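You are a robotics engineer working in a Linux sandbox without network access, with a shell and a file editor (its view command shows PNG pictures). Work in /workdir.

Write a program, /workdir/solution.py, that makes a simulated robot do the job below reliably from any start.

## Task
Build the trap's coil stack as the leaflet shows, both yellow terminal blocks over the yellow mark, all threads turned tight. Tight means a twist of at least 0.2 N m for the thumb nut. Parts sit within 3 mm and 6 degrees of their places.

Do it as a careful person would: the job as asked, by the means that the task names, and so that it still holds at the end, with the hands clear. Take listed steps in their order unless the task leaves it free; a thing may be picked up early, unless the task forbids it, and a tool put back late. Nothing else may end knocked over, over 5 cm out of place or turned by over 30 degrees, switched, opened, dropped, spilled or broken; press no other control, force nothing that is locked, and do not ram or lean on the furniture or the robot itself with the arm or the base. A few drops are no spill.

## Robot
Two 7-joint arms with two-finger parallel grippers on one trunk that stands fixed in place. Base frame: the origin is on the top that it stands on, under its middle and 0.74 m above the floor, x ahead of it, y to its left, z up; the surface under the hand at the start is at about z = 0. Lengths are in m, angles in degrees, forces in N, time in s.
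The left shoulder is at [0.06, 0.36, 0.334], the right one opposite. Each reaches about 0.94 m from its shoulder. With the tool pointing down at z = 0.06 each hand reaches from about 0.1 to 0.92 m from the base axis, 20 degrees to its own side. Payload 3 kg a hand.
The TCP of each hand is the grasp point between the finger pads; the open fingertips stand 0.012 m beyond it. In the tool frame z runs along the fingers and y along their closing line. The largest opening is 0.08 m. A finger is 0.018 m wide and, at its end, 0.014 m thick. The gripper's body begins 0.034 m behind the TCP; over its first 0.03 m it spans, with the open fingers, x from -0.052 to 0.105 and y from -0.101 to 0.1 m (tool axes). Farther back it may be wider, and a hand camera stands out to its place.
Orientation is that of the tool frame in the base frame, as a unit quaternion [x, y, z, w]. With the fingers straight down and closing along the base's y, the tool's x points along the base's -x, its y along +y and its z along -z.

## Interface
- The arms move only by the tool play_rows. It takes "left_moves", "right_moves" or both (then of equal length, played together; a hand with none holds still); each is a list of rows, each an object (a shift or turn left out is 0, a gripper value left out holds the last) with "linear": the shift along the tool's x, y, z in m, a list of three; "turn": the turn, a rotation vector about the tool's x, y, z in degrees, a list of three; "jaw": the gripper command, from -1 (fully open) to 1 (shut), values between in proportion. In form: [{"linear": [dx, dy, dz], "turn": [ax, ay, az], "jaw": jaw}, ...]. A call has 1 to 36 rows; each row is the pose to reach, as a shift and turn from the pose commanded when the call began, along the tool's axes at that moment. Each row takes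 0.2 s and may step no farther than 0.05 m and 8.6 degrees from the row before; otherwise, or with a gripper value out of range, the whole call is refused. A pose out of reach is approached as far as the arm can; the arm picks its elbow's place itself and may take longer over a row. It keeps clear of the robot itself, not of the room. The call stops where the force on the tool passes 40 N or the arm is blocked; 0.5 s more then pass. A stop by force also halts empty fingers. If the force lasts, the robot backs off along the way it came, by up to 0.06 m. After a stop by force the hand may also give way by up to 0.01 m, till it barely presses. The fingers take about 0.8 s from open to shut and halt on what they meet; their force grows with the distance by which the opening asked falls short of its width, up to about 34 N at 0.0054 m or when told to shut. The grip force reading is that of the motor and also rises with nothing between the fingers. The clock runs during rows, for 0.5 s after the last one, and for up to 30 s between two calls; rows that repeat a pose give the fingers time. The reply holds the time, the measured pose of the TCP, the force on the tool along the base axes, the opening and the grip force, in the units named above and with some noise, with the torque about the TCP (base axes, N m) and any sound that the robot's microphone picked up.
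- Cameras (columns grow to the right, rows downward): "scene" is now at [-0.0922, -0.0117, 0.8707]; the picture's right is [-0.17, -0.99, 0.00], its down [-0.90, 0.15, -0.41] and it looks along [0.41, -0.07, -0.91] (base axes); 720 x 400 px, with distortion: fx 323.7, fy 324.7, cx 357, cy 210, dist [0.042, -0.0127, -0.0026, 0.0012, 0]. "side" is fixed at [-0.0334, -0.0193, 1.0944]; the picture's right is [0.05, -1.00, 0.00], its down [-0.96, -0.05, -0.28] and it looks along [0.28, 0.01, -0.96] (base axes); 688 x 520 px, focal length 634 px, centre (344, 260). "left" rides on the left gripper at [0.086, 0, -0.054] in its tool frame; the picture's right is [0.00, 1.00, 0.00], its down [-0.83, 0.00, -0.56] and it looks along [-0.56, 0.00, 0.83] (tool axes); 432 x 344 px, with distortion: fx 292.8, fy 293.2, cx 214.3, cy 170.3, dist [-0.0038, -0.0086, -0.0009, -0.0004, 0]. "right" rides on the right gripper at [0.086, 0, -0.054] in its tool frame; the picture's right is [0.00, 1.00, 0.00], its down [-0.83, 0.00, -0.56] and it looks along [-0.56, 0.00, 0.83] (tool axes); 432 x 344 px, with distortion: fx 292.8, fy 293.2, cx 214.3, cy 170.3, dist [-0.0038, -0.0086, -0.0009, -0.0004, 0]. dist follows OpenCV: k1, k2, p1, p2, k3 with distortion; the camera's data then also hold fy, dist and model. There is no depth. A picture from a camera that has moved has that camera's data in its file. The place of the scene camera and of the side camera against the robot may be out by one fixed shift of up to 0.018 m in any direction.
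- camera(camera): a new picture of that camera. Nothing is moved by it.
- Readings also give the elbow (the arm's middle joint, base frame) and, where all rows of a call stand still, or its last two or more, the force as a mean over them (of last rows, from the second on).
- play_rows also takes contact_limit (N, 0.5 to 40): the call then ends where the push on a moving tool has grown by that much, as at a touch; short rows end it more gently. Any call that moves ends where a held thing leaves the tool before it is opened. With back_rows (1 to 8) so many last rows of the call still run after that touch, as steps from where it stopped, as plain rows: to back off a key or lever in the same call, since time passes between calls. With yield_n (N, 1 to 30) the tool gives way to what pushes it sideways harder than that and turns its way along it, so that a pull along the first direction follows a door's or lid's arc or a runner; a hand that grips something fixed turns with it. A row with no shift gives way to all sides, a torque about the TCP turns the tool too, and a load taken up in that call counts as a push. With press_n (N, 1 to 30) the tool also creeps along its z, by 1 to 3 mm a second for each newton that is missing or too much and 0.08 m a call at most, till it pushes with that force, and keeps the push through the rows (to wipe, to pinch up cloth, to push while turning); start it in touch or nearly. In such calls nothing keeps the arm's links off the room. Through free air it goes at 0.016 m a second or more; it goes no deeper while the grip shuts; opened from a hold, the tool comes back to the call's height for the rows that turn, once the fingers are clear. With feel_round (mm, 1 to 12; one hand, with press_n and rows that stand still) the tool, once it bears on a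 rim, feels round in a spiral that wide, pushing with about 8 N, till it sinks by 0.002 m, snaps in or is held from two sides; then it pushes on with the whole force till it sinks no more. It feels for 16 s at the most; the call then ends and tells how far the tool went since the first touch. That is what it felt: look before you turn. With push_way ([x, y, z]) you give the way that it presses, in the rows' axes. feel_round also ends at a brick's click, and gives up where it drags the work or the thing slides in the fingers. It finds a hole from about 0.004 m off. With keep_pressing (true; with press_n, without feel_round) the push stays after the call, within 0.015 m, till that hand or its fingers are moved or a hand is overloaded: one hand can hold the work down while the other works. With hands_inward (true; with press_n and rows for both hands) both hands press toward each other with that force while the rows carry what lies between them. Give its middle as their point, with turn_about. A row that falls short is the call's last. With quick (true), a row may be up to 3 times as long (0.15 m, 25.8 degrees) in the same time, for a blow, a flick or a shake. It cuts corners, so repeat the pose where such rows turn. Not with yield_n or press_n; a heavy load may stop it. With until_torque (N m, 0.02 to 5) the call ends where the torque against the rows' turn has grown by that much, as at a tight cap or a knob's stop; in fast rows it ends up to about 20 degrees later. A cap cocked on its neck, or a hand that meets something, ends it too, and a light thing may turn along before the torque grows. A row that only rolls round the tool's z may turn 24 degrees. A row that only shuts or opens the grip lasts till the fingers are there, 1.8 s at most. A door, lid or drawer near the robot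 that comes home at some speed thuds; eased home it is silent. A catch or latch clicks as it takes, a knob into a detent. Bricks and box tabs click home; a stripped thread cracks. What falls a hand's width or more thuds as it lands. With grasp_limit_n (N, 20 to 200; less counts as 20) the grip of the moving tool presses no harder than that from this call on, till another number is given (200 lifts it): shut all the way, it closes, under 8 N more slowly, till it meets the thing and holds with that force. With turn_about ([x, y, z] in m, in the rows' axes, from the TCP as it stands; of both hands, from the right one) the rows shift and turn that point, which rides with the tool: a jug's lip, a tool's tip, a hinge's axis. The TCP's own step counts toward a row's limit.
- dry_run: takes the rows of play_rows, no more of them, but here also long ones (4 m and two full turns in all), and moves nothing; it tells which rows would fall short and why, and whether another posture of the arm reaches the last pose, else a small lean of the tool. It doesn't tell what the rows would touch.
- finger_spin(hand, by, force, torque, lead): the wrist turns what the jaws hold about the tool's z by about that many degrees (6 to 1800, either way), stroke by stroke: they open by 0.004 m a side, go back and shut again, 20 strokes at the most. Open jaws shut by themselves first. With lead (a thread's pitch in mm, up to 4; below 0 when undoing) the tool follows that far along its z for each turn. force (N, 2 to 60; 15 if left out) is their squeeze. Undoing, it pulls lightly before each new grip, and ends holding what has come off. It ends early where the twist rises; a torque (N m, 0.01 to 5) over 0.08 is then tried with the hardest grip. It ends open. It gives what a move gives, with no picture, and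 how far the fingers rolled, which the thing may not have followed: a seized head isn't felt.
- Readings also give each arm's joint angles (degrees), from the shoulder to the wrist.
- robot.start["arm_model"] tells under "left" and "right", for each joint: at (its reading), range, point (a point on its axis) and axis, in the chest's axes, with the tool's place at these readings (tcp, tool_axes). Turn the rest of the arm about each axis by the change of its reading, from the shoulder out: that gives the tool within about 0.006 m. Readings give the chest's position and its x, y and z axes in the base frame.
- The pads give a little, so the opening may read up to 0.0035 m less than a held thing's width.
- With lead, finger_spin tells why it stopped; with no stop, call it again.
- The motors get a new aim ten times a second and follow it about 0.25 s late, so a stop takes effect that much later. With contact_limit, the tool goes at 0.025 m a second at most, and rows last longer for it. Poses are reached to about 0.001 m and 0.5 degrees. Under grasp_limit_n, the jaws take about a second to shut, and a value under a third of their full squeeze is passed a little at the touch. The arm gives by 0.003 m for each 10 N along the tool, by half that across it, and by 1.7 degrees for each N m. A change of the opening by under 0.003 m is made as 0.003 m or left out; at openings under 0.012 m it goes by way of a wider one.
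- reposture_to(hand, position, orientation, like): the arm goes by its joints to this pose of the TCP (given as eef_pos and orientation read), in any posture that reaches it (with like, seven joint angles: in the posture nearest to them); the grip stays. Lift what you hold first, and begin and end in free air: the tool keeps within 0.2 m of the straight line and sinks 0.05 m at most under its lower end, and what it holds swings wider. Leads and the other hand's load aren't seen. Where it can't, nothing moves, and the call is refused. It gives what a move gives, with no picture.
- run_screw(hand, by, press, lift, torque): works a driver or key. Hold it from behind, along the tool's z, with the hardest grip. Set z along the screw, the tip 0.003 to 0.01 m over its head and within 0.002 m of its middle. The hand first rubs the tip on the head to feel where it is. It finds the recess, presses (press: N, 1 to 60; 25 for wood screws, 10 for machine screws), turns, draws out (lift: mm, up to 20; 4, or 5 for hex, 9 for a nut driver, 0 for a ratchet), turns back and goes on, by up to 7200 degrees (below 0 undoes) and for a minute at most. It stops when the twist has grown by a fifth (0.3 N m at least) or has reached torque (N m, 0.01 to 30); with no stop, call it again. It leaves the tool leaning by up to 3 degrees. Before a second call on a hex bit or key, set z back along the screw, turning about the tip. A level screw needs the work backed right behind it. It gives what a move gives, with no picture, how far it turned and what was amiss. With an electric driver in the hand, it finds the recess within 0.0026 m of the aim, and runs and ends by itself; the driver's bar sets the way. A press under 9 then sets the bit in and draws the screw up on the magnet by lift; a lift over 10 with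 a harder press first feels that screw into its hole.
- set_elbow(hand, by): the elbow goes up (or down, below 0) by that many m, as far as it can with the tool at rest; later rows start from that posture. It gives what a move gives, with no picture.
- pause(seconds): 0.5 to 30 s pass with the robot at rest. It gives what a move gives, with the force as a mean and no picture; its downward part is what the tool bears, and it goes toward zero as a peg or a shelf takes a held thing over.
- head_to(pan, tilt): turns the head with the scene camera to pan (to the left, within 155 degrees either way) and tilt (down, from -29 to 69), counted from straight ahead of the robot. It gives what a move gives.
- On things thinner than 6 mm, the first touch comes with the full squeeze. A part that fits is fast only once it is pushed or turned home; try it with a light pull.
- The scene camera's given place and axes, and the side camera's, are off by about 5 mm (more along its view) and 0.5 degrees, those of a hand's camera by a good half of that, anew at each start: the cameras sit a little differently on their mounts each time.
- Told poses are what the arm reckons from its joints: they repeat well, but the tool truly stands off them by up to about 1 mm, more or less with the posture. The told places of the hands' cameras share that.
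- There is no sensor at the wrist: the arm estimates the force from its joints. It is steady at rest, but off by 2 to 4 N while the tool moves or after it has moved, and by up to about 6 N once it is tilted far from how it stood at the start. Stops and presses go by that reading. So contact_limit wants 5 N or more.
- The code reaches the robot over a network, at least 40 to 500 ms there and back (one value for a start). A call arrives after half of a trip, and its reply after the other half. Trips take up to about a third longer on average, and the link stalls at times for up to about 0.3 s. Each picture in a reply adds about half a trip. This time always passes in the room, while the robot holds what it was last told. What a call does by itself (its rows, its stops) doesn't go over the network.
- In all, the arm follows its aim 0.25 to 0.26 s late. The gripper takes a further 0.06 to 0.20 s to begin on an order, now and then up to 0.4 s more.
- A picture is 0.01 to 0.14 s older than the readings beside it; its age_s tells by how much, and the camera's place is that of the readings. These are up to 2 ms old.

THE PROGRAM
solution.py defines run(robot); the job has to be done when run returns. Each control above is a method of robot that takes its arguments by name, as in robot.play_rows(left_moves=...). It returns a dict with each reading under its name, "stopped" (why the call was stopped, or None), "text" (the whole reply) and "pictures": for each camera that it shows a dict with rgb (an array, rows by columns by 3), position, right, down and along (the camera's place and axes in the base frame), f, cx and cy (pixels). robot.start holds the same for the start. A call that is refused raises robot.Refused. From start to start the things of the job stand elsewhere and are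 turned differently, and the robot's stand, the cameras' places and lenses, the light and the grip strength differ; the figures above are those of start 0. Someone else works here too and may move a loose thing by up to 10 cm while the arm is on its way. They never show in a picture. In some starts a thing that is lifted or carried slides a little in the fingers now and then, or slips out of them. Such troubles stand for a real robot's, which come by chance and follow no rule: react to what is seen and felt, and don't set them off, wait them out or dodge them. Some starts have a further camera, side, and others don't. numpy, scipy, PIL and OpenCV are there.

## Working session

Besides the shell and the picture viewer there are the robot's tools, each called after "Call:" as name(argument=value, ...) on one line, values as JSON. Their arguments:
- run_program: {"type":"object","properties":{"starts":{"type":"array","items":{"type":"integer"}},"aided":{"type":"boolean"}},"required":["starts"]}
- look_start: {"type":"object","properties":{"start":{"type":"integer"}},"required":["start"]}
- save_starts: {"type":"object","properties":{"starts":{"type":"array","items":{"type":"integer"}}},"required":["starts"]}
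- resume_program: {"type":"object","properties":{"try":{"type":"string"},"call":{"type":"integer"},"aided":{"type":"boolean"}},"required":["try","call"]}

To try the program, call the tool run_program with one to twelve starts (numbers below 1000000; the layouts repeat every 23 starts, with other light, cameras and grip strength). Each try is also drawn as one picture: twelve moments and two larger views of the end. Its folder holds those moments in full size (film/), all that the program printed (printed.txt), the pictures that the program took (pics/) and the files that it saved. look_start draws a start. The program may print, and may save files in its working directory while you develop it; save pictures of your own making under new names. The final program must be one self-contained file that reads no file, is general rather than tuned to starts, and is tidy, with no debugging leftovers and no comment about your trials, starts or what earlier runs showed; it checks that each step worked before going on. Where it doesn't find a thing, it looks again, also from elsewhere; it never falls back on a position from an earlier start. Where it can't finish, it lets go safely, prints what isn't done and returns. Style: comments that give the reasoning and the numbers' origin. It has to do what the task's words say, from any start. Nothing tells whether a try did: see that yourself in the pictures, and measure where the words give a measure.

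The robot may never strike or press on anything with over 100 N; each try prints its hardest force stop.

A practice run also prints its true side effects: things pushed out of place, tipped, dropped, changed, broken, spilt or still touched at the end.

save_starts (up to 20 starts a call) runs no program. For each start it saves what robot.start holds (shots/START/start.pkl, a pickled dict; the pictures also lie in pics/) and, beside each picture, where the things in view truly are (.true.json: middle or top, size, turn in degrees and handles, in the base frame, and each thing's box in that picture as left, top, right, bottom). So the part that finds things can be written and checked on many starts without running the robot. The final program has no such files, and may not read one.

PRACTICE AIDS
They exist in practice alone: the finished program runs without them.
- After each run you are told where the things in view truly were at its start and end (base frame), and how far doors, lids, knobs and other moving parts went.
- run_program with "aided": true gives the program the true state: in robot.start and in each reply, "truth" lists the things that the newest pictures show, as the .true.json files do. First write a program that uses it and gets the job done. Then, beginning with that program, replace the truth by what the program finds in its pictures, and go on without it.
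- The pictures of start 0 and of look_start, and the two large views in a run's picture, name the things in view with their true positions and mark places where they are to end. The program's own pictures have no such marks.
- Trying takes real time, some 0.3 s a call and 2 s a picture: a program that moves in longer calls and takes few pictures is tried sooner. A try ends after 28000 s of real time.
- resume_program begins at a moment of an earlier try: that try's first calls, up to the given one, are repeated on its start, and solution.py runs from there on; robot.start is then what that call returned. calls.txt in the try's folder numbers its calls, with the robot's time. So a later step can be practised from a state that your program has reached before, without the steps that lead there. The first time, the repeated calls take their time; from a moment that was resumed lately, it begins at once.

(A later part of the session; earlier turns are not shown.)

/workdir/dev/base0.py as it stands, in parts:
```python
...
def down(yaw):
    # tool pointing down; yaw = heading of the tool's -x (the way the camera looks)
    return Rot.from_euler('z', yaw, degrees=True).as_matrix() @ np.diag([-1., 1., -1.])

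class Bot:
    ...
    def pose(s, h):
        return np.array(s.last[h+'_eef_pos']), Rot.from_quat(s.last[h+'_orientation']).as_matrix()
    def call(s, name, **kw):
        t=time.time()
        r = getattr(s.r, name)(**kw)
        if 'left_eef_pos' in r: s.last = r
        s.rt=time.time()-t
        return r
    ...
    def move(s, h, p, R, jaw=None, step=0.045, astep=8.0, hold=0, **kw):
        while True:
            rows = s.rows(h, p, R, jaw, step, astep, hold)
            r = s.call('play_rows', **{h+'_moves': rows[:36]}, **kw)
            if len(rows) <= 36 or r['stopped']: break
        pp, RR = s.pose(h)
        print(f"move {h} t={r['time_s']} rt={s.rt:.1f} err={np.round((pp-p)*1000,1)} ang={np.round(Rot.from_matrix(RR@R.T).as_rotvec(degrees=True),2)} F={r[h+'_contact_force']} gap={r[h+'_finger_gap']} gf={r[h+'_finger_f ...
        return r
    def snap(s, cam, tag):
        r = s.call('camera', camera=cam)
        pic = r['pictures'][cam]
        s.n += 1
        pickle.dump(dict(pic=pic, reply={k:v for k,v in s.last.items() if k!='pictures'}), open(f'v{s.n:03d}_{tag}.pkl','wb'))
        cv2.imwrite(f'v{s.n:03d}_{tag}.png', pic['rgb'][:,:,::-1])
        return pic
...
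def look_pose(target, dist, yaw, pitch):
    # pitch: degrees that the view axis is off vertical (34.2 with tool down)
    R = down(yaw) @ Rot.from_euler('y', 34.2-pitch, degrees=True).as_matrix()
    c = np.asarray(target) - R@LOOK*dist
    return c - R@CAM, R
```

```bash
cd /workdir/runs/004_start0; ls . film pics | head -120; head -c 9000 printed.txt; head -5 calls.txt
```

```text
.:
calls.txt
film
film.png
pics
printed.txt
solution.py
v001_leaf.pkl
v001_leaf.png
v002_leaf.pkl
v002_leaf.png
v003_leaf.pkl
v003_leaf.png
v004_leaf.pkl
v004_leaf.png
v005_leaf.pkl
v005_leaf.png
v006_leaf.pkl
v006_leaf.png
v007_leaf.pkl
v007_leaf.png
v008_base.pkl
v008_base.png
v009_base.pkl
v009_base.png
v010_blue.pkl
v010_blue.png
v011_blue.pkl
v011_blue.png
v012_clamp.pkl
v012_clamp.png
v013_clamp.pkl
v013_clamp.png
v014_nut.pkl
v014_nut.png
v015_nut.pkl
v015_nut.png
v016_red.pkl
v016_red.png
v017_red.pkl
v017_red.png
v018_cradle.pkl
v018_cradle.png
v019_cradle.pkl
v019_cradle.png
v020_cell.pkl
v020_cell.png
v021_cell.pkl
v021_cell.png
v022_sleeve.pkl
v022_sleeve.png
v023_sleeve.pkl
v023_sleeve.png

film:
00_0s.png
01_11s.png
02_23s.png
03_28s.png
04_39s.png
05_52s.png
06_62s.png
07_74s.png
08_84s.png
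09_90s.png
10_102s.png
11_112s.png

pics:
000_left.json
000_left.png
000_right.json
000_right.png
000_scene.json
000_scene.png
000_side.json
000_side.png
004_right.json
004_right.png
007_right.json
007_right.png
010_right.json
010_right.png
012_right.json
012_right.png
014_right.json
014_right.png
017_right.json
017_right.png
019_right.json
019_right.png
025_right.json
025_right.png
030_right.json
030_right.png
035_right.json
035_right.png
040_right.json
040_right.png
045_right.json
045_right.png
050_right.json
050_right.png
055_right.json
055_right.png
060_right.json
060_right.png
068_left.json
068_left.png
073_left.json
073_left.png
078_left.json
078_left.png
083_left.json
083_left.png
088_left.json
088_left.png
092_left.json
092_left.png
097_left.json
/workdir/runs/004_start0 ['.link', 'solution.py', 'printed.txt', 'pics'] ['Refused', 'start']
[{'name': 'red coil', 'centre': [0.19, 0.079, 0.011], 'size': [0.118, 0.096, 0.022], 'yaw': 177.0, 'tilt': 0, 'foot_top_z': [0.0, 0.022]}, {'name': 'blue coil', 'centre': [0.46, -0.211, 0.011], 'size': [0.118, 0.096, 0.022], 'yaw': -102.0, 'tilt': 0, 'foot_top_z': [0.0, 0.022]}, {'name': 'cell cradle', 'centre': [0.396, 0.139, 0.008], 'size': [0.118, 0.096, 0.016], 'yaw': -87.0, 'tilt': 0, 'foot_top_z': [0.0, 0.016]}, {'name': 'glass cell', 'centre': [0.329, 0.37, 0.011], 'size': [0.07, 0.022, 0.022], 'yaw': 140.0, 'tilt': 0, 'foot_top_z': [0.0, 0.022]}, {'name': 'clamp plate', 'centre': [0.18, -0.159, 0.01], 'size': [0.118, 0.096, 0.019], 'yaw': -74.0, 'tilt': 0, 'foot_top_z': [0.0, 0.019]}, {'name': 'spacer sleeve', 'centre': [0.113, 0.217, 0.014], 'size': [0.016, 0.016, 0.028], 'yaw': 60.0, 'tilt': 0, 'foot_top_z': [0.0, 0.028]}, {'name': 'spacer sleeve', 'centre': [0.184, 0.161, 0.014], 'size': [0.016, 0.016, 0.028], 'yaw':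 -23.0, 'tilt': 0, 'foot_top_z': [0.0, 0.028]}, {'name': 'spacer sleeve', 'centre': [0.452, 0.248, 0.014], 'size': [0.016, 0.016, 0.028], 'yaw': -130.0, 'tilt': 0, 'foot_top_z': [0.0, 0.028]}, {'name': 'spacer sleeve', 'centre': [0.247, 0.258, 0.014], 'size': [0.016, 0.016, 0.028], 'yaw': -50.0, 'tilt': 0, 'foot_top_z': [0.0, 0.028]}, {'name': 'thumb nut', 'centre': [0.361, -0.48, 0.008], 'size': [0.026, 0.026, 0.015], 'yaw': -22.0, 'tilt': 0, 'foot_top_z': [0.0, 0.015]}, {'name': 'thumb nut', 'centre': [0.318, -0.237, 0.008], 'size': [0.026, 0.026, 0.015], 'yaw': 8.0, 'tilt': 0, 'foot_top_z': [0.0, 0.015]}, {'name': 'thumb nut', 'centre': [0.503, -0.369, 0.008], 'size': [0.026, 0.026, 0.015], 'yaw': -6.0, 'tilt': 0, 'foot_top_z': [0.0, 0.015]}, {'name': 'thumb nut', 'centre': [0.372, -0.331, 0.008], 'size': [0.026, 0.026, 0.015], 'yaw': 15.0, 'tilt': 0, 'foot_top_z': [0.0, 0.015]}, {'name': 'leaflet', 'centre': [0.661, -0.055, 0.133], 'size': [0.42, 0.193, 0.265], 'yaw': -89.0, 'tilt': 0, 'foot_top_z': [0.0, 0.265]}]
[0.52772883 0.         0.18879671] [[-0.90031877  0.          0.4352311 ]
 [ 0.          1.          0.        ]
 [-0.4352311   0.         -0.90031877]] [ 0.8660053   0.         -0.49992022]
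move left t=1.9 rt=1.1 err=[-1.3  0.8 -0.1] ang=[-0.23 -0.23  0.  ] F=[-0.8, -2.6, -0.4] gap=0.0799 gf=0.0 q=[10.1, -40.4, -7.2, 148.3, -4.7, 71.7, 6.0] stop=None pics=[]
time_s: 1.9
left_eef_pos: [0.3987, 0.3508, 0.3799]
left_orientation: [0.0, 1.0, -0.002, 0.002]
left_contact_force: [-0.8, -2.6, -0.4]
left_wrist_torque: [0.36, -0.19, -0.12]
left_finger_gap: 0.0799
left_finger_force: 0.0
left_joint angles: [10.1, -40.4, -7.2, 148.3, -4.7, 71.7, 6.0]
left_elbow: [-0.078, 0.3949, 0.628]
right_eef_pos: [0.4596, -0.2975, 0.3623]
right_orientation: [0.001, 1.0, 0.002, 0.0]
right_contact_force: [0.9, -0.4, 0.3]
right_wrist_torque: [0.03, 0.07, 0.02]
right_finger_gap: 0.0799
right_finger_force: 0.0
right_joint angles: [3.6, -26.6, 4.7, 141.0, 2.5, 65.5, 6.8]
right_elbow: [-0.008, -0.3579, 0.6531]
left joints allow a turn about the tool's z of: [270.0, -180.0]
chest position: [-0.0001, 0.0002, 0.334]
chest axes: [[1.0, 0.0001, 0.0], [-0.0001, 1.0, 0.0], [0.0, 0.0, 1.0]]
head pan, tilt: [-9.8, 65.6]
dict_keys(['stopped', 'text', 'time_s', 'left_eef_pos', 'left_orientation', 'left_contact_force', 'left_wrist_torque', 'left_finger_gap', 'left_finger_force', 'left_joint angles', 'left_elbow', 'right_eef_pos', 'right_orientation', 'right_contact_force', 'right_wrist_torque', 'right_finger_gap', 'right_finger_force', 'right_joint angles', 'right_elbow', "left joints allow a turn about the tool's z of", 'chest position', 'chest axes', 'head pan, tilt', 'truth', 'pictures'])
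move right t=3.0 rt=0.7 err=[-0.1 -0.8 -0.4] ang=[ 0.23 -0.34 -0.11] F=[2.1, -0.2, 2.0] gap=0.0799 gf=0.0 q=[4.9, -42.6, 4.8, 152.8, 3.6, 69.4, 7.3] stop=None pics=[]
move right t=5.0 rt=1.1 err=[-1.3  0.3 -0.6] ang=[-0.61  0.73  0.11] F=[1.0, -0.1, 0.6] gap=0.0799 gf=0.1 q=[2.1, -21.0, 40.1, 146.0, -4.3, 33.3, 45.2] stop=None pics=[]
move right t=8.2 rt=2.3 err=[0.5 1.4 1.1] ang=[ 0.21 -0.3   0.15] F=[2.7, 0.0, 1.3] gap=0.0799 gf=0.0 q=[-11.0, 8.2, 27.9, 125.8, -15.1, 32.2, 27.7] stop=None pics=[]
move right t=11.0 rt=1.3 err=[ 1.4 -1.2 -0.1] ang=[ 0.23 -0.18  0.03] F=[2.0, 0.1, 1.4] gap=0.0799 gf=0.0 q=[2.2, 17.9, 28.3, 112.7, -25.2, 39.6, 46.1] stop=None pics=[]
move right t=12.9 rt=1.0 err=[-0.   0.5 -0.8] ang=[-0.1   0.06 -0.13] F=[1.3, 0.5, 1.3] gap=0.0799 gf=0.1 q=[16.4, 32.6, 28.4, 90.9, -32.4, 51.6, 58.2] stop=None pics=[]
move right t=15.4 rt=1.3 err=[ 0.1 -1.1  0.4] ang=[ 0.24 -0.18 -0.08] F=[1.0, 0.5, 3.1] gap=0.0799 gf=0.1 q=[-6.1, 13.0, 21.2, 138.8, -32.0, 15.8, 43.9] stop=None pics=[]
move right t=17.3 rt=1.0 err=[-0.   0.  -0.7] ang=[-0.34  0.29 -0.05] F=[0.7, 1.8, 3.6] gap=0.0799 gf=0.0 q=[6.9, 21.5, 23.5, 125.0, -38.2, 26.4, 61.3] stop=None pics=[]
move right t=19.3 rt=1.0 err=[-0.7  1.2  0.2] ang=[-0.08  0.06 -0.24] F=[0.8, 0.2, 0.0] gap=0.0799 gf=0.1 q=[19.7, 33.8, 24.8, 105.0, -40.3, 38.0, 70.5] stop=None pics=[]
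move right t=21.6 rt=1.2 err=[ 0.1 -2.6 -1.6] ang=[0.47 0.01 0.57] F=[0.2, 0.4, 2.8] gap=0.0799 gf=0.0 q=[14.9, -18.5, 26.5, 146.9, -13.1, 31.9, 51.1] stop=None pics=[]
move right t=22.8 rt=0.7 err=[0.  0.3 0.9] ang=[-0.31  0.13 -0.18] F=[1.2, -0.2, 2.3] gap=0.0799 gf=0.1 q=[9.6, -11.9, 31.0, 149.4, -22.5, 24.0, 59.9] stop=None pics=[]
move right t=24.4 rt=1.6 err=[ 0.4 -0.2 -0.2] ang=[ 0.11 -0.46  0.23] F=[2.0, -0.5, 1.7] gap=0.0799 gf=0.0 q=[31.6, -24.6, 23.8, 155.4, 12.7, 47.6, 44.6] stop=None pics=[]
move right t=25.5 rt=0.7 err=[-1.   0.1 -0.5] ang=[-0.34  0.11 -0.23] F=[0.8, 0.4, 2.1] gap=0.0799 gf=0.0 q=[29.9, -14.7, 26.7, 158.5, 11.2, 35.5, 46.8] stop=None pics=[]
move right t=27.8 rt=1.0 err=[0.6 0.3 0. ] ang=[ 0.11 -0.   -0.  ] F=[0.3, -0.3, 0.9] gap=0.0799 gf=0.1 q=[31.1, -24.3, 24.2, 154.9, 13.0, 48.5, 44.9] stop=None pics=[]
move right t=29.4 rt=1.5 err=[ 0.2 -0.5 -0.3] ang=[ 0.14 -0.02  0.08] F=[1.3, -0.3, 1.9] gap=0.0799 gf=0.0 q=[25.7, -0.8, 12.9, 130.7, 18.6, 74.4, 29.5] stop=None pics=[]
move right t=30.6 rt=0.7 err=[-0.1  1.1  0.4] ang=[ 0.14 -0.13  0.08] F=[-1.7, 0.5, 2.2] gap=0.0799 gf=0.0 q=[26.0, 5.2, 13.4, 133.4, 18.6, 65.9, 28.2] stop=None pics=[]
move right t=32.1 rt=0.7 err=[ 0.1 -0.6  0.3] ang=[-0.03 -0.22 -0.11] F=[0.2, -0.6, 1.5] gap=0.0799 gf=0.1 q=[25.5, -0.9, 13.3, 130.8, 18.6, 74.2, 29.8] stop=None pics=[]
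move right t=33.9 rt=1.0 err=[ 0.2 -0.2 -1. ] ang=[-0.11  0.57  0.11] F=[0.8, 0.2, 0.3] gap=0.0799 gf=0.1 q=[15.5, -15.3, 5.4, 148.6, 2.1, 47.3, 19.2] stop=None pics=[]
move right t=35.5 rt=1.5 err=[0.8 0.6 0. ] ang=[ 0.11  0.11 -0.11] F=[1.6, 0.4, 2.5] gap=0.0799 gf=0.1 q=[14.8, 7.5, 5.7, 152.7, -1.9, 19.9, 22.3] stop=None pics=[]
move right t=37.4 rt=0.9 err=[-1.4 -0.5 -0.2] ang=[ 0.11 -0.23  0.11] F=[2.6, -0.1, 0.5] gap=0.0799 gf=0.1 q=[14.8, -15.9, 6.2, 149.2, 2.5, 46.5, 19.0] stop=None pics=[]
move right t=39.0 rt=0.9 err=[-0.6  0.5  0. ] ang=[-0.06  0.12 -0.22] F=[1.3, -0.6, 1.0] gap=0.0799 gf=0.0 q=[12.9, 7.1, 2.9, 119.8, 7.5, 81.4, 13.1] stop=None pics=[]
move right t=40.6 rt=1.5 err=[ 1.6 -0.8 -0. ] ang=[ 0.05  0.12 -0.25] F=[1.8, -0.7, 1.0] gap=0.0799 gf=0.0 q=[15.0, 23.6, 1.0, 123.5, 8.5, 61.5, 10.4] stop=None pics=[]
move right t=42.7 rt=1.0 err=[-1.2  0.3  0.1] ang=[-0.11 -0.36  0.03] F=[0.7, 0.1, -0.8] gap=0.0799 gf=0.0 q=[14.6, 7.1, 1.1, 119.9, 7.6, 81.2, 12.9] stop=None pics=[]
move right t=46.2 rt=1.9 err=[-0.5 -1.  -0.1] ang=[-0.24 -0.08  0.65] F=[1.2, 0.2, 1.9] gap=0.0799 gf=0.0 q=[7.9, -90.2, 53.5, 173.8, 53.4, 93.8, -77.7] stop=None pics=[]
move right t=47.2 rt=1.3 err=[6.000e-01 1.000e-01 1.406e+02] ang=[-0.08  0.24  0.32] F=[1.3, 1.3, 1.0] gap=0.0799 gf=0.0 q=[2.1, -98.7, 60.0, 173.8, 60.9, 102.0, -82.7] stop=None pics=[]
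move right t=48.6 rt=0.6 err=[ 0.  -0.2 -0.2] ang=[ 0.08 -0.08 -0.  ] F=[1.4, 0.0, 0.6] gap=0.0799 gf=0.1 q=[2.9, -95.6, 56.1, 172.9, 56.9, 99.7, -81.5] stop=None pics=[]
move right t=50.2 rt=0.9 err=[-0.3 -3.5 -0.8] ang=[ 2.46 -0.12 -0.14] F=[0.3, -0.5, 1.8] gap=0.0799 gf=0.2 q=[-3.2, -78.2, 69.1, 154.7, 41.0, 97.1, -70.7] stop=None pics=[]
move right t=51.8 rt=0.9 err=[-0.2 -0.   0.7] ang=[-0.23  0.14  0.21] F=[1.4, 0.8, 1.9] gap=0.0799 gf=0.0 q=[-12.6, -48.9, 97.8, 158.6, 46.9, 62.4, -56.1] stop=None pics=[]
move right t=53.7 rt=1.0 err=[ 0.8 -1.4  0.1] ang=[0.69 0.02 0.08] F=[2.2, 1.9, 0.4] gap=0.0799 gf=0.2 q=[4.7, -59.0, 64.1, 155.2, 29.0, 86.7, -57.5] stop=None pics=[]
move right t=56.8 rt=1.7 err=[-1.7 -0.5  0.2] ang=[-0.23  0.   -0.34] F=[0.8, 0.5, 0.1] gap=0.0799 gf=0.1 q=[-24.2, -70.2, 53.7, 167.6, 50.6, 77.8, -13.6] stop=None pics=[]
move right t=58.5 rt=1.6 err=[-0.2 -0.3  0.6] ang=[-0.34  0.    0.23] F=[1.9, -0.4, 2.4] gap=0.0799 gf=0.1 q=[-36.9, -50.2, 89.6, 170.3, 81.3, 50.8, -24.3] stop=None pics=[]
move right t=60.4 rt=0.9 err=[ 0.7 -0.7  0.2] ang=[ 0.23 -0.34  0.  ] F=[0.9, 1.1, 0.7] gap=0.0799 gf=0.0 q=[-23.9, -69.4, 53.3, 167.7, 501 1.9 s play_rows
2 3.0 s play_rows
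3 5.0 s play_rows
4 5.3 s camera
5 8.2 s play_rows
```

```bash
cd /workdir; cat > dev/mont.py <<'EOF'
import sys, cv2, numpy as np
def mont(files, out, cols=3, scale=1.0, rot=False, gain=1.0):
    ims=[]
    for f in files:
        im=cv2.imread(f) if isinstance(f,str) else f
        if rot: im=im[::-1,::-1]
        im=cv2.resize(im,None,fx=scale,fy=scale,interpolation=cv2.INTER_CUBIC)
        im=np.clip(im.astype(np.float32)*gain,0,255).astype(np.uint8)
        if isinstance(f,str): cv2.putText(im,f.split('/')[-1][:-4],(4,14),cv2.FONT_HERSHEY_SIMPLEX,0.5,(0,255,255),1)
        ims.append(im)
    h=max(i.shape[0] for i in ims); w=max(i.shape[1] for i in ims)
    rows=(len(ims)+cols-1)//cols
    W=np.zeros((rows*h,cols*w,3),np.uint8)
    for k,im in enumerate(ims): W[(k//cols)*h:(k//cols)*h+im.shape[0],(k%cols)*w:(k%cols)*w+im.shape[1]]=im
    cv2.imwrite(out,W)
if __name__=='__main__':
    import argparse
    a=argparse.ArgumentParser(); a.add_argument('files',nargs='+'); a.add_argument('-c',type=int,default=3); a.add_argument('-s',type=float,default=1); a.add_argument('-r',action='store_true'); a.add_argument('-g',type=float,default=1); a.add_argument('-o',default='/workdir/pics/m.png')
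    a=a.parse_args(); mont(a.files,a.o,a.c,a.s,a.r,a.g)
EOF
R=runs/004_start0; python3 dev/mont.py $R/v004*.png $R/v003*.png $R/v002*.png $R/v007*.png $R/v006*.png $R/v005*.png -r -s 1.5 -g 1.3 -o pics/a.png;  python3 dev/mont.py $R/v008*.png $R/v009*.png $R/v01[0-5]*.png -c 3 -s 1.5 -g 1.2 -o pics/b.png; python3 dev/mont.py $R/v01[6-9]*.png $R/v02*.png -c 3 -s 1.5 -g 1.2 -o pics/c.png
```

```text
(no output)
```

View /workdir/pics/a.png

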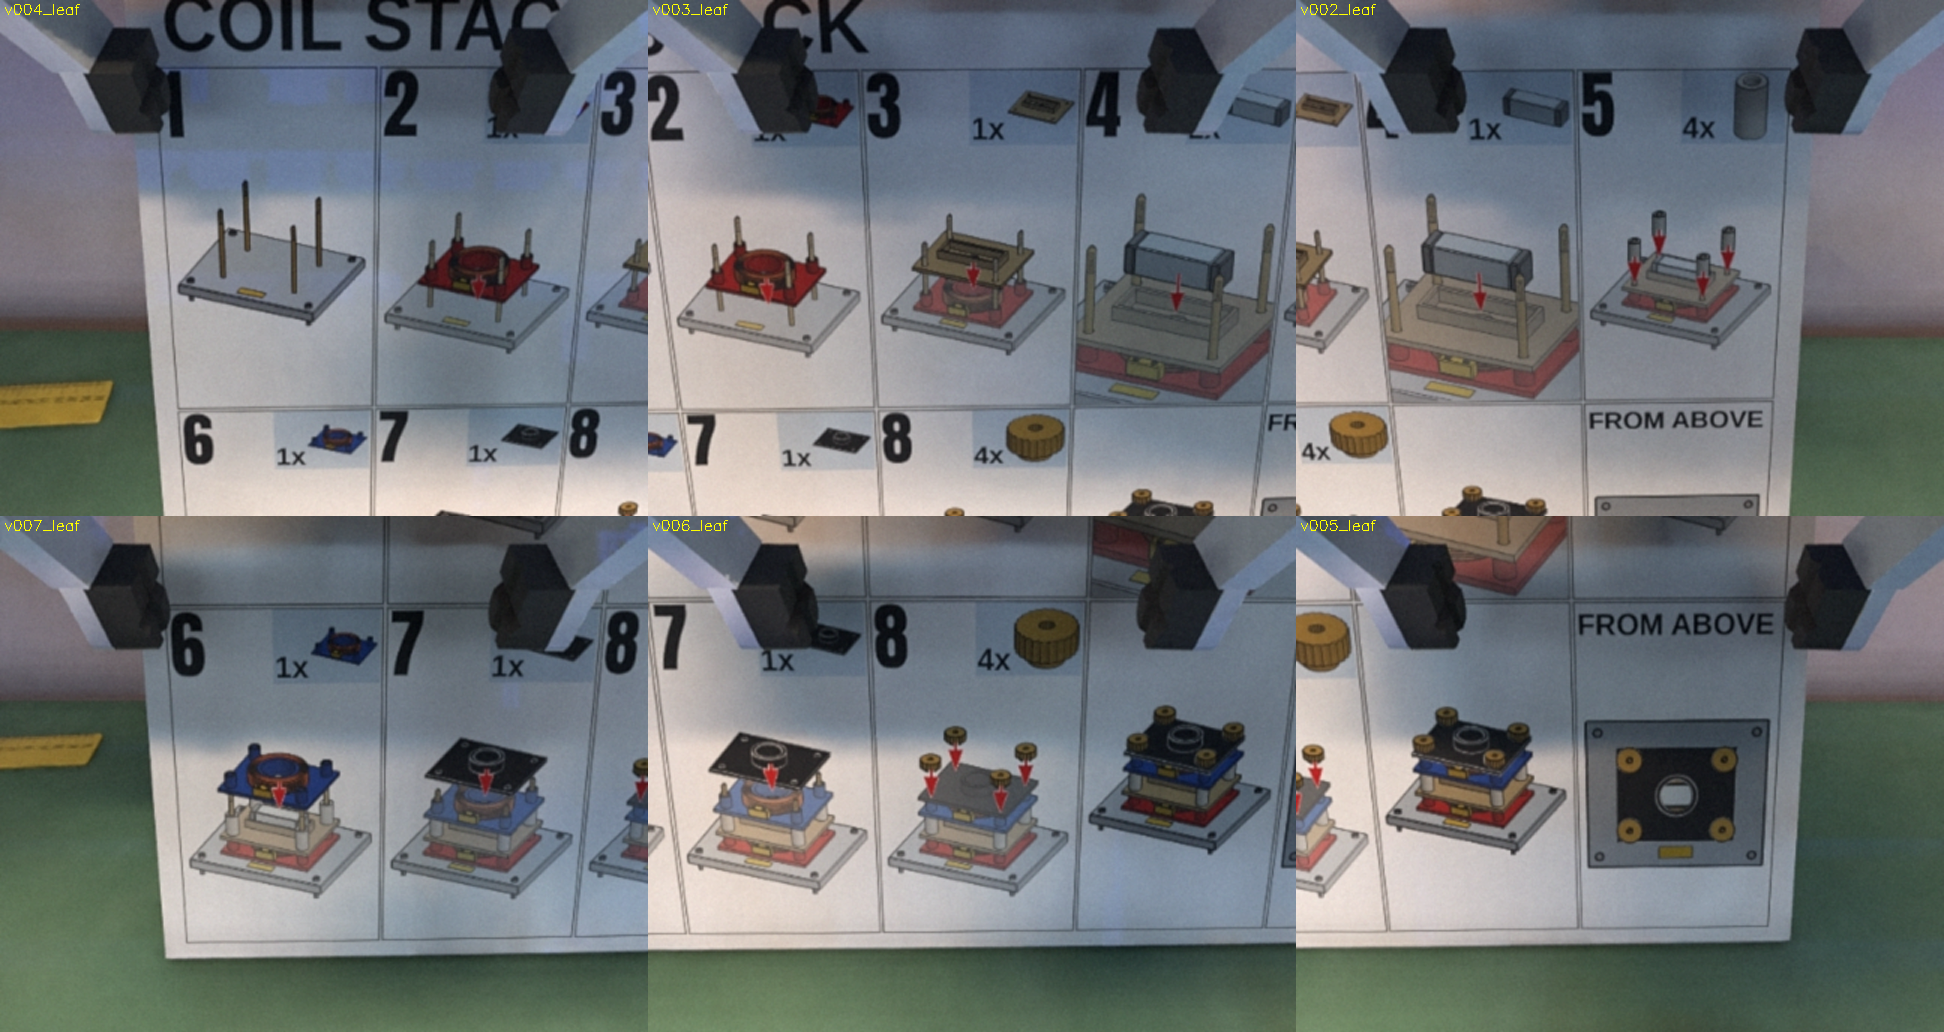

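View /workdir/pics/b.png

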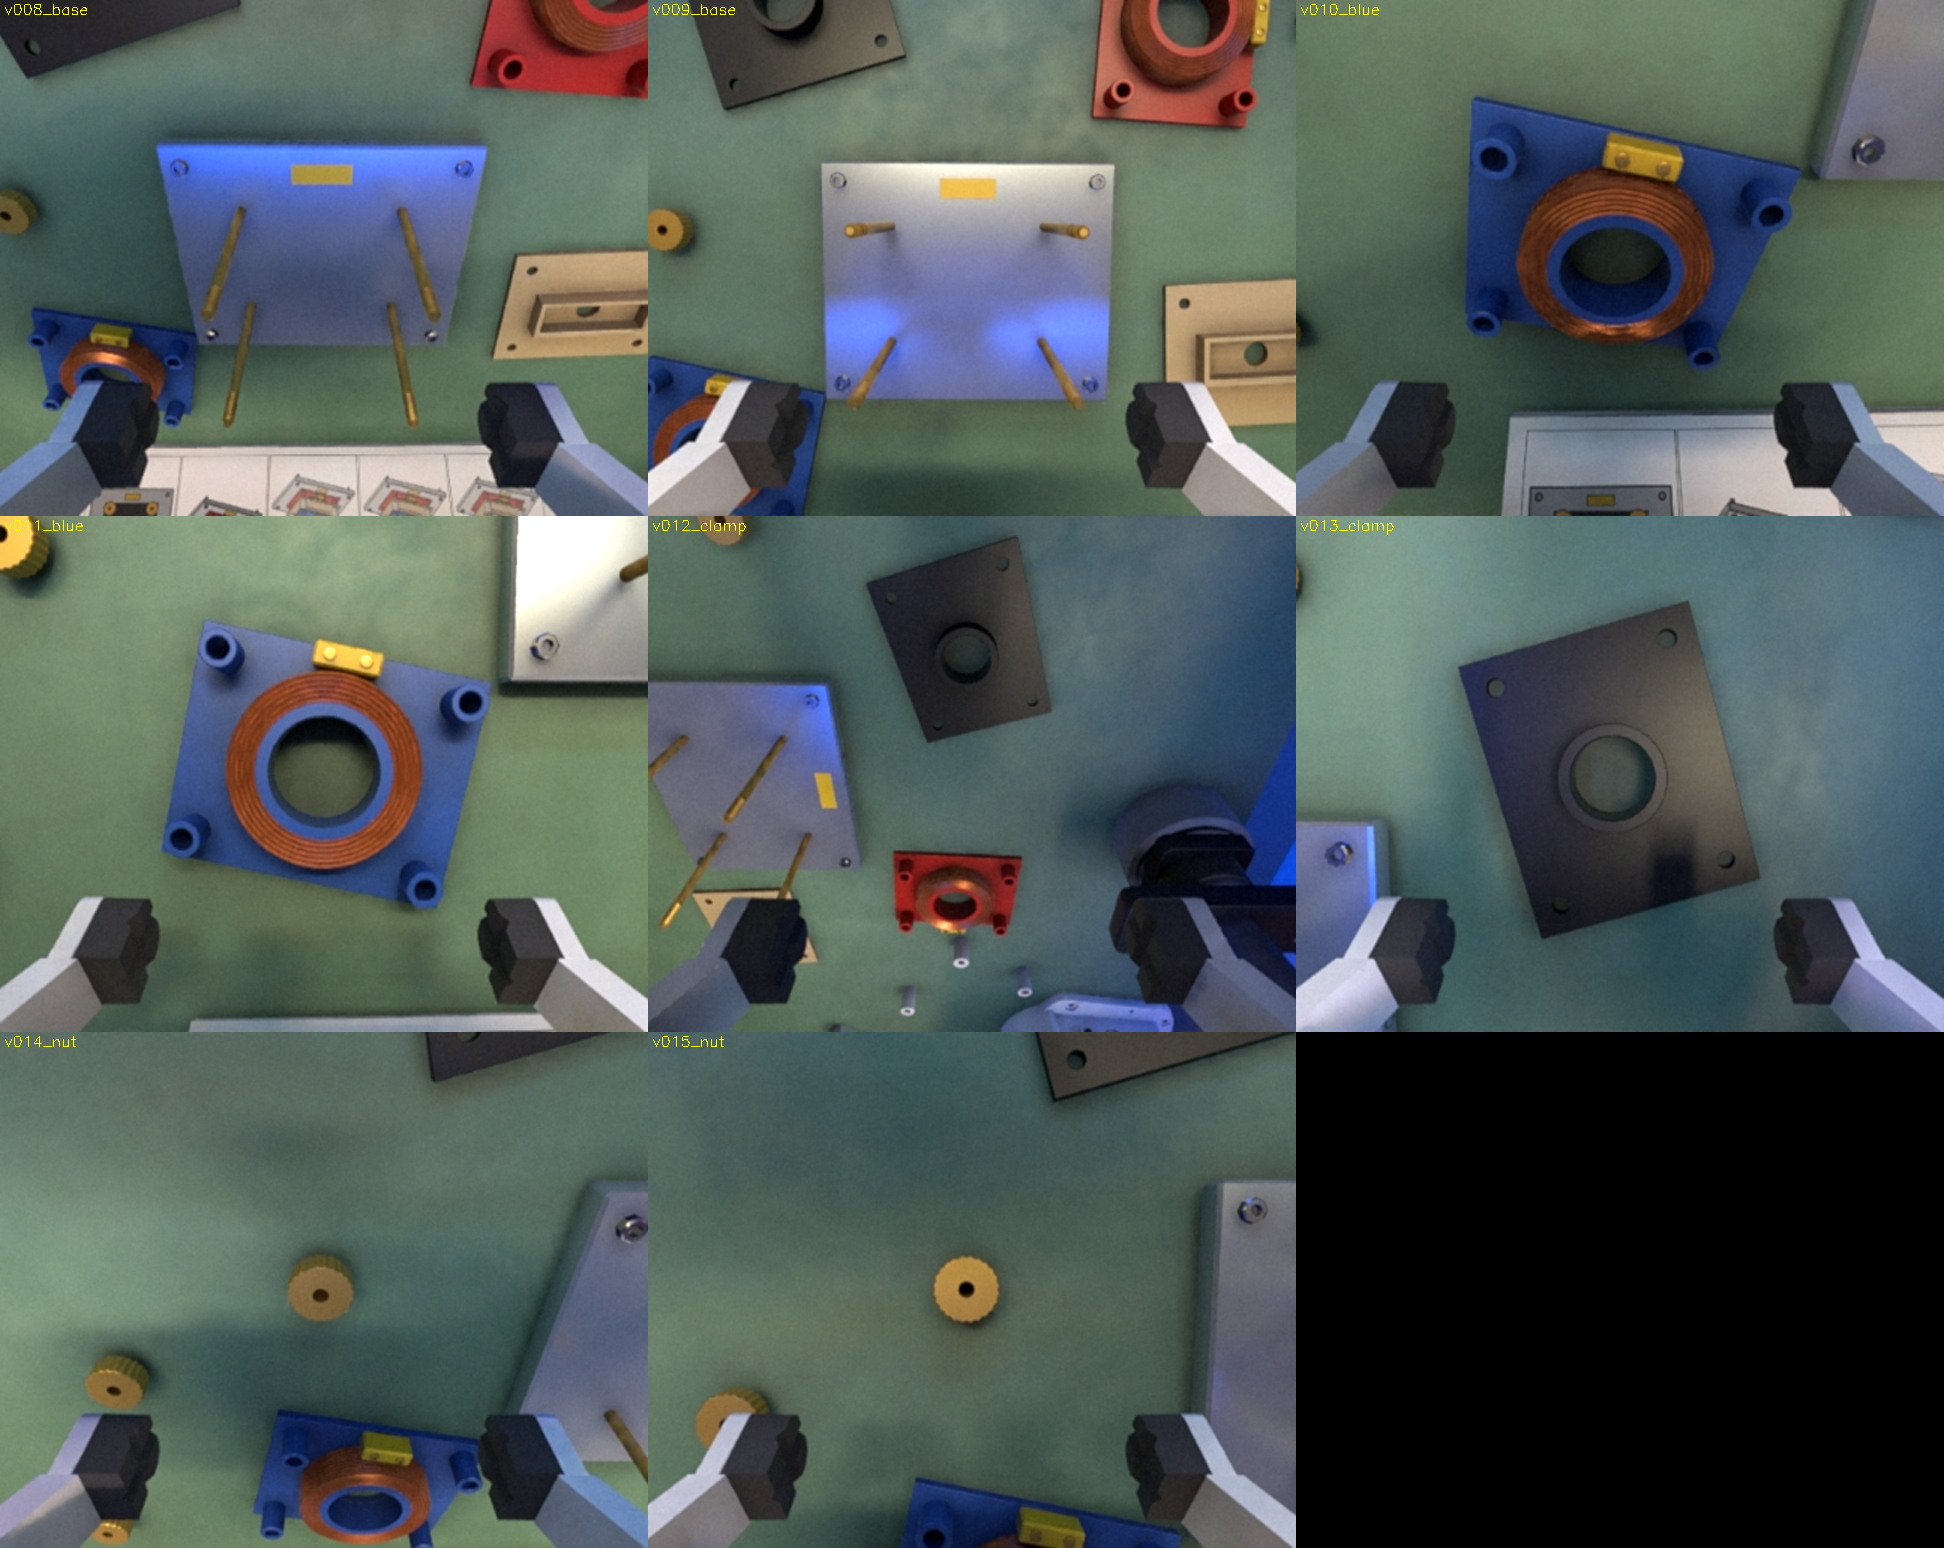

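View /workdir/pics/c.png

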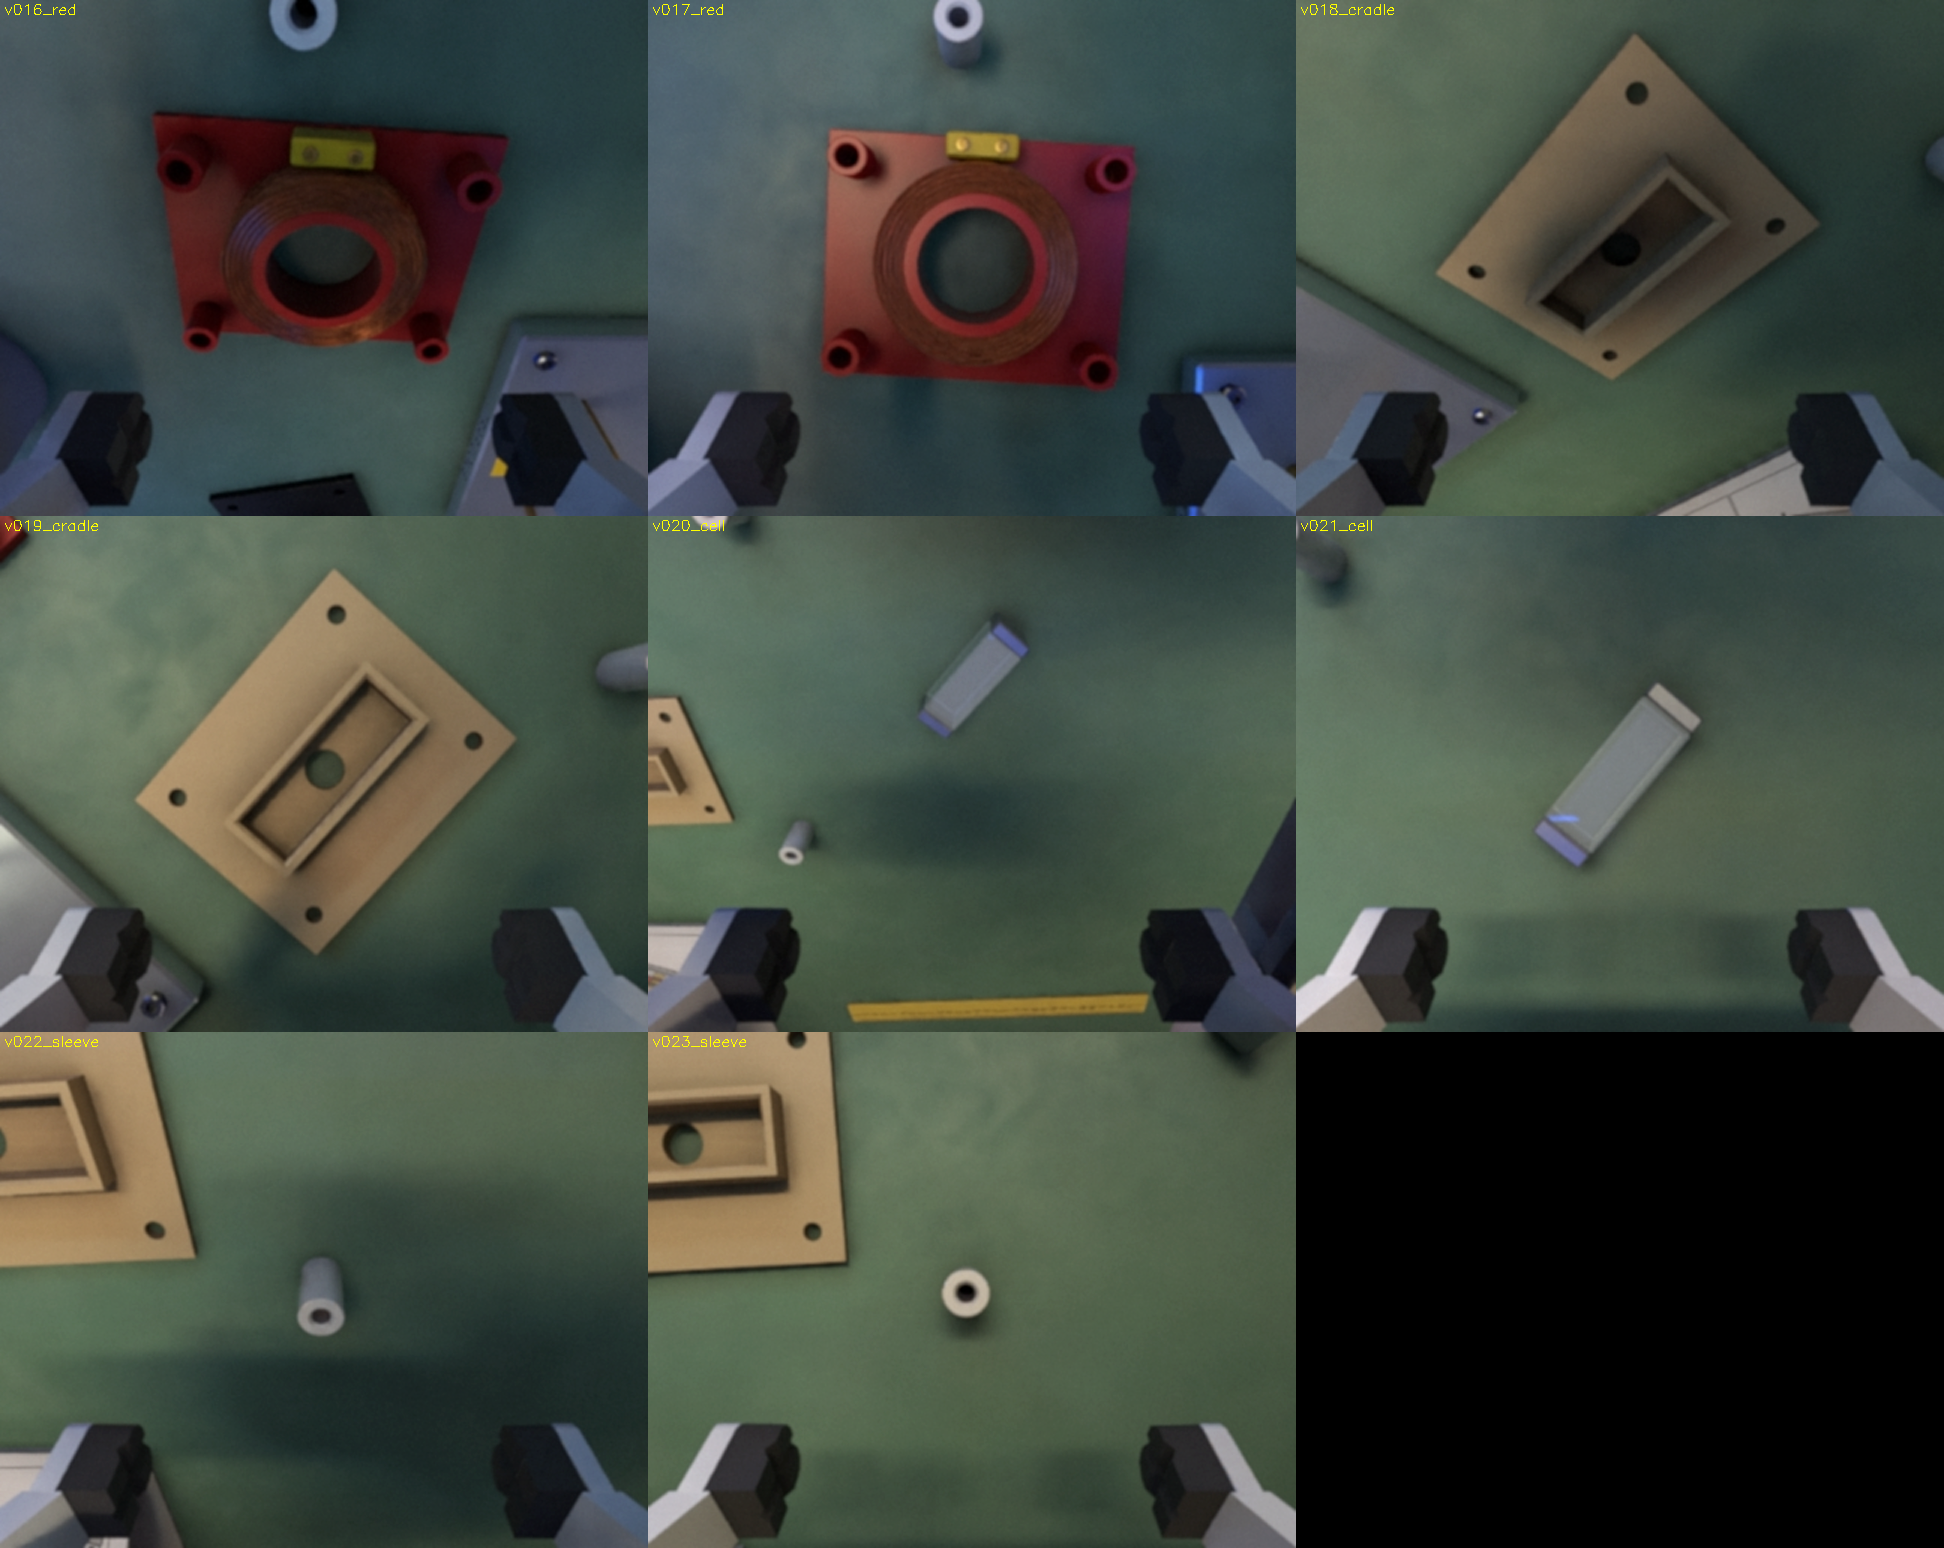

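```bash
cd /workdir; cat > dev/util.py <<'EOF'
import pickle, glob, numpy as np, cv2
from scipy.spatial.transform import Rotation as Rot
np.set_printoptions(precision=4, suppress=True, linewidth=160)
def load(f): 
    d=pickle.load(open(f,'rb')); return d['pic']
def Kof(p): return np.array([[p['f'],0,p['cx']],[0,p.get('fy',p['f']),p['cy']],[0,0,1.]])
def ray(p,uv):
    x=cv2.undistortPoints(np.array(uv,float).reshape(-1,1,2),Kof(p),np.array(p.get('dist',np.zeros(5)),float)).reshape(-1,2)
    R=np.stack([p['right'],p['down'],p['along']],1)
    return (R@np.c_[x,np.ones(len(x))].T).T
def tri(obs):
    A=np.zeros((3,3));b=np.zeros(3)
    for p,uv in obs:
        d=ray(p,uv)[0];d/=np.linalg.norm(d);M=np.eye(3)-np.outer(d,d);A+=M;b+=M@p['position']
    return np.linalg.solve(A,b)
def onz(p,uv,z):
    d=ray(p,uv); return p['position']+d*((z-p['position'][2])/d[:,2])[:,None]
EOF
python3 - <<'EOF'
import sys; sys.path.insert(0,'/workdir/dev')
from util import *
R='/workdir/runs/004_start0/'
a=load(R+'v008_base.pkl'); b=load(R+'v009_base.pkl')
def A(x,y): return (x/1.5,y/1.5)
def B(x,y): return ((x-648)/1.5,y/1.5)
for n,pa,pb in [('c1',(158,146),(822,164)),('c2',(486,147),(1114,165)),('c3',(447,343),(1105,398)),('foot1',(241,209),(893,227)),('foot2',(402,209),(1042,227)),('foot3',(251,305),(893,340)),('foot4',(392,305),(1041,340)),('tip1',(207,315),(851,231)),('tip2',(435,316),(1083,232)),('tip3',(229,423),(854,403)),('tip4',(413,423),(1079,404)),('m1',(291,164),(940,178)),('m2',(352,184),(996,198))]:
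    print(n,tri([(a,A(*pa)),(b,B(*pb))])*1000)
a=load(R+'v010_blue.pkl'); b=load(R+'v011_blue.pkl')
def A(x,y): return ((x-1296)/1.5,y/1.5)
def B(x,y): return (x/1.5,(y-516)/1.5)
for n,pa,pb in [('h1',(1494,158),(218,647)),('h2',(1771,213),(467,702)),('h3',(1484,322),(181,838)),('h4',(1703,357),(425,889)),('c1',(1474,100),(205,621)),('c2',(1799,171),(492,684)),('ctr',(1615,276),(324,771)),('s1',(1622,160),(329,653)),('s2',(1662,169),(367,661))]:
    print(n,tri([(a,A(*pa)),(b,B(*pb))])*1000)
print(onz(b,[B(227,771),B(422,771),B(256,771),B(393,771),B(268,771),B(380,771)],0.02)*1000)
EOF
```

```text
c1 [ 277.7596 -138.7637   10.4819]
c2 [278.3755  37.3659  11.3724]
c3 [423.0461  37.3044  12.7075]
foot1 [315.6149 -97.1596  11.0782]
foot2 [315.5802  -4.7132  11.4283]
foot3 [384.807  -97.3085  15.7781]
foot4 [384.7107  -5.0624  15.9692]
tip1 [314.8644 -97.2146 103.7897]
tip2 [315.2279  -4.2399 104.0984]
tip3 [385.9829 -97.1935 104.4277]
tip4 [386.4895  -4.6109 104.0841]
m1 [286.4215 -67.2528  14.6782]
m2 [298.2285 -33.8466  14.64  ]
h1 [ 415.9964 -248.502    21.4103]
h2 [ 435.5433 -159.3464   20.9993]
h3 [ 484.6406 -263.6928   21.0766]
h4 [ 503.9828 -174.1099   21.8538]
c1 [ 402.9224 -256.9873    4.7065]
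c2 [ 427.5972 -145.2399    4.6753]
ctr [ 459.8866 -211.2174   23.6448]
s1 [ 417.7875 -209.0598   18.6333]
s2 [ 420.7254 -195.8196   18.9133]
[[ 460.0734 -246.3594   20.    ]
 [ 460.3589 -175.1234   20.    ]
 [ 460.1123 -235.7628   20.    ]
 [ 460.3128 -185.7206   20.    ]
 [ 460.1287 -231.379    20.    ]
 [ 460.2926 -190.47     20.    ]]
```

```bash
cd /workdir; cat > dev/e2.py <<'EOF'
def run(robot):
    b = Bot(robot)
    def go(h,t,dist,yaw,pitch,tag,zs=0.2):
        p,R = look_pose(t,dist,yaw,pitch)
        p0,R0=b.pose(h)
        if p0[2]<zs-0.01: b.move(h,[p0[0],p0[1],zs],R0)
        b.move(h,[p[0],p[1],max(zs,p[2])],R)
        if np.linalg.norm(b.pose(h)[0][:2]-p[:2])>0.01: print('skip',tag); return
        b.move(h,p,R,hold=2); b.snap(h,tag)
    b.move('left',[0.4,0.4,0.38],down(0))
    b.move('right',[0.40,-0.3,0.36],down(0))
    B=[0.35,-0.051,0.05]
    for yaw in (0,60,120,-60): go('right',B,0.2,yaw,34.2,'base')
    go('right',B,0.2,0,10,'base')
    go('right',[0.315,-0.097,0.095],0.07,80,72,'tip')
    go('right',[0.315,-0.097,0.06],0.13,80,72,'tip')
    r=b.call('dry_run',right_moves=[dict(linear=[0,0,-0.1]),dict(linear=[0,-0.5,-0.1]),dict(linear=[0.4,-0.5,-0.1])]); print(r)
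    for yaw,pitch,d in ((0,10,0.14),(90,34,0.14),(80,66,0.14),(-60,34,0.14)): go('right',[0.46,-0.211,0.012],d,yaw,pitch,'blue')
    for yaw,pitch,d in ((0,10,0.09),(-30,70,0.11)): go('right',[0.503,-0.369,0.008],d,yaw,pitch,'nut')
    p0,R0=b.pose('right'); b.move('right',[p0[0],p0[1],0.3],R0); b.move('right',[0.4,-0.3,0.3],down(0))
    for yaw,pitch,d in ((-90,10,0.14),(-90,34,0.14),(-120,60,0.15)): go('left',[0.18,-0.159,0.01],d,yaw,pitch,'clamp',zs=0.22) if False else None
    for yaw,pitch,d in ((0,10,0.14),(-90,34,0.14),(-90,66,0.14),(30,34,0.14)): go('left',[0.396,0.139,0.008],d,yaw,pitch,'cradle')
    for yaw,pitch,d in ((0,10,0.09),(-30,66,0.11)): go('left',[0.452,0.248,0.014],d,yaw,pitch,'sleeve')
    for yaw,pitch,d in ((50,10,0.11),(50,45,0.11)): go('left',[0.329,0.37,0.011],d,yaw,pitch,'cell')
    p0,R0=b.pose('left'); b.move('left',[p0[0],p0[1],0.3],R0)
    # look at the right hand
    b.move('right',[0.40,-0.15,0.25],down(0))
    p,R=look_pose([0.39,-0.15,0.30],0.3,-90,88); b.move('left',p,R); b.snap('left','hand')
    b.move('right',[0.40,-0.15,0.25],down(90)); b.snap('left','hand')
    b.move('right',[0.40,-0.15,0.25],down(-90)); b.snap('left','hand')
    b.move('right',[0.40,-0.15,0.25],down(-90),jaw=1,hold=5); b.snap('left','hand'); b.snap('right','shut')
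    b.move('right',[0.40,-0.15,0.25],down(0),jaw=-1)
    p,R=look_pose([0.39,-0.15,0.30],0.3,-90,120); b.move('left',p,R); b.snap('left','hand')
    b.move('left',[0.4,0.4,0.3],down(0))
    for yaw,pitch,d in ((100,10,0.14),(120,25,0.16),(60,10,0.14)): go('right',[0.18,-0.159,0.01],d,yaw,pitch,'clamp')
EOF
cat dev/base0.py dev/e2.py > solution.py
```

```text
(no output)
```

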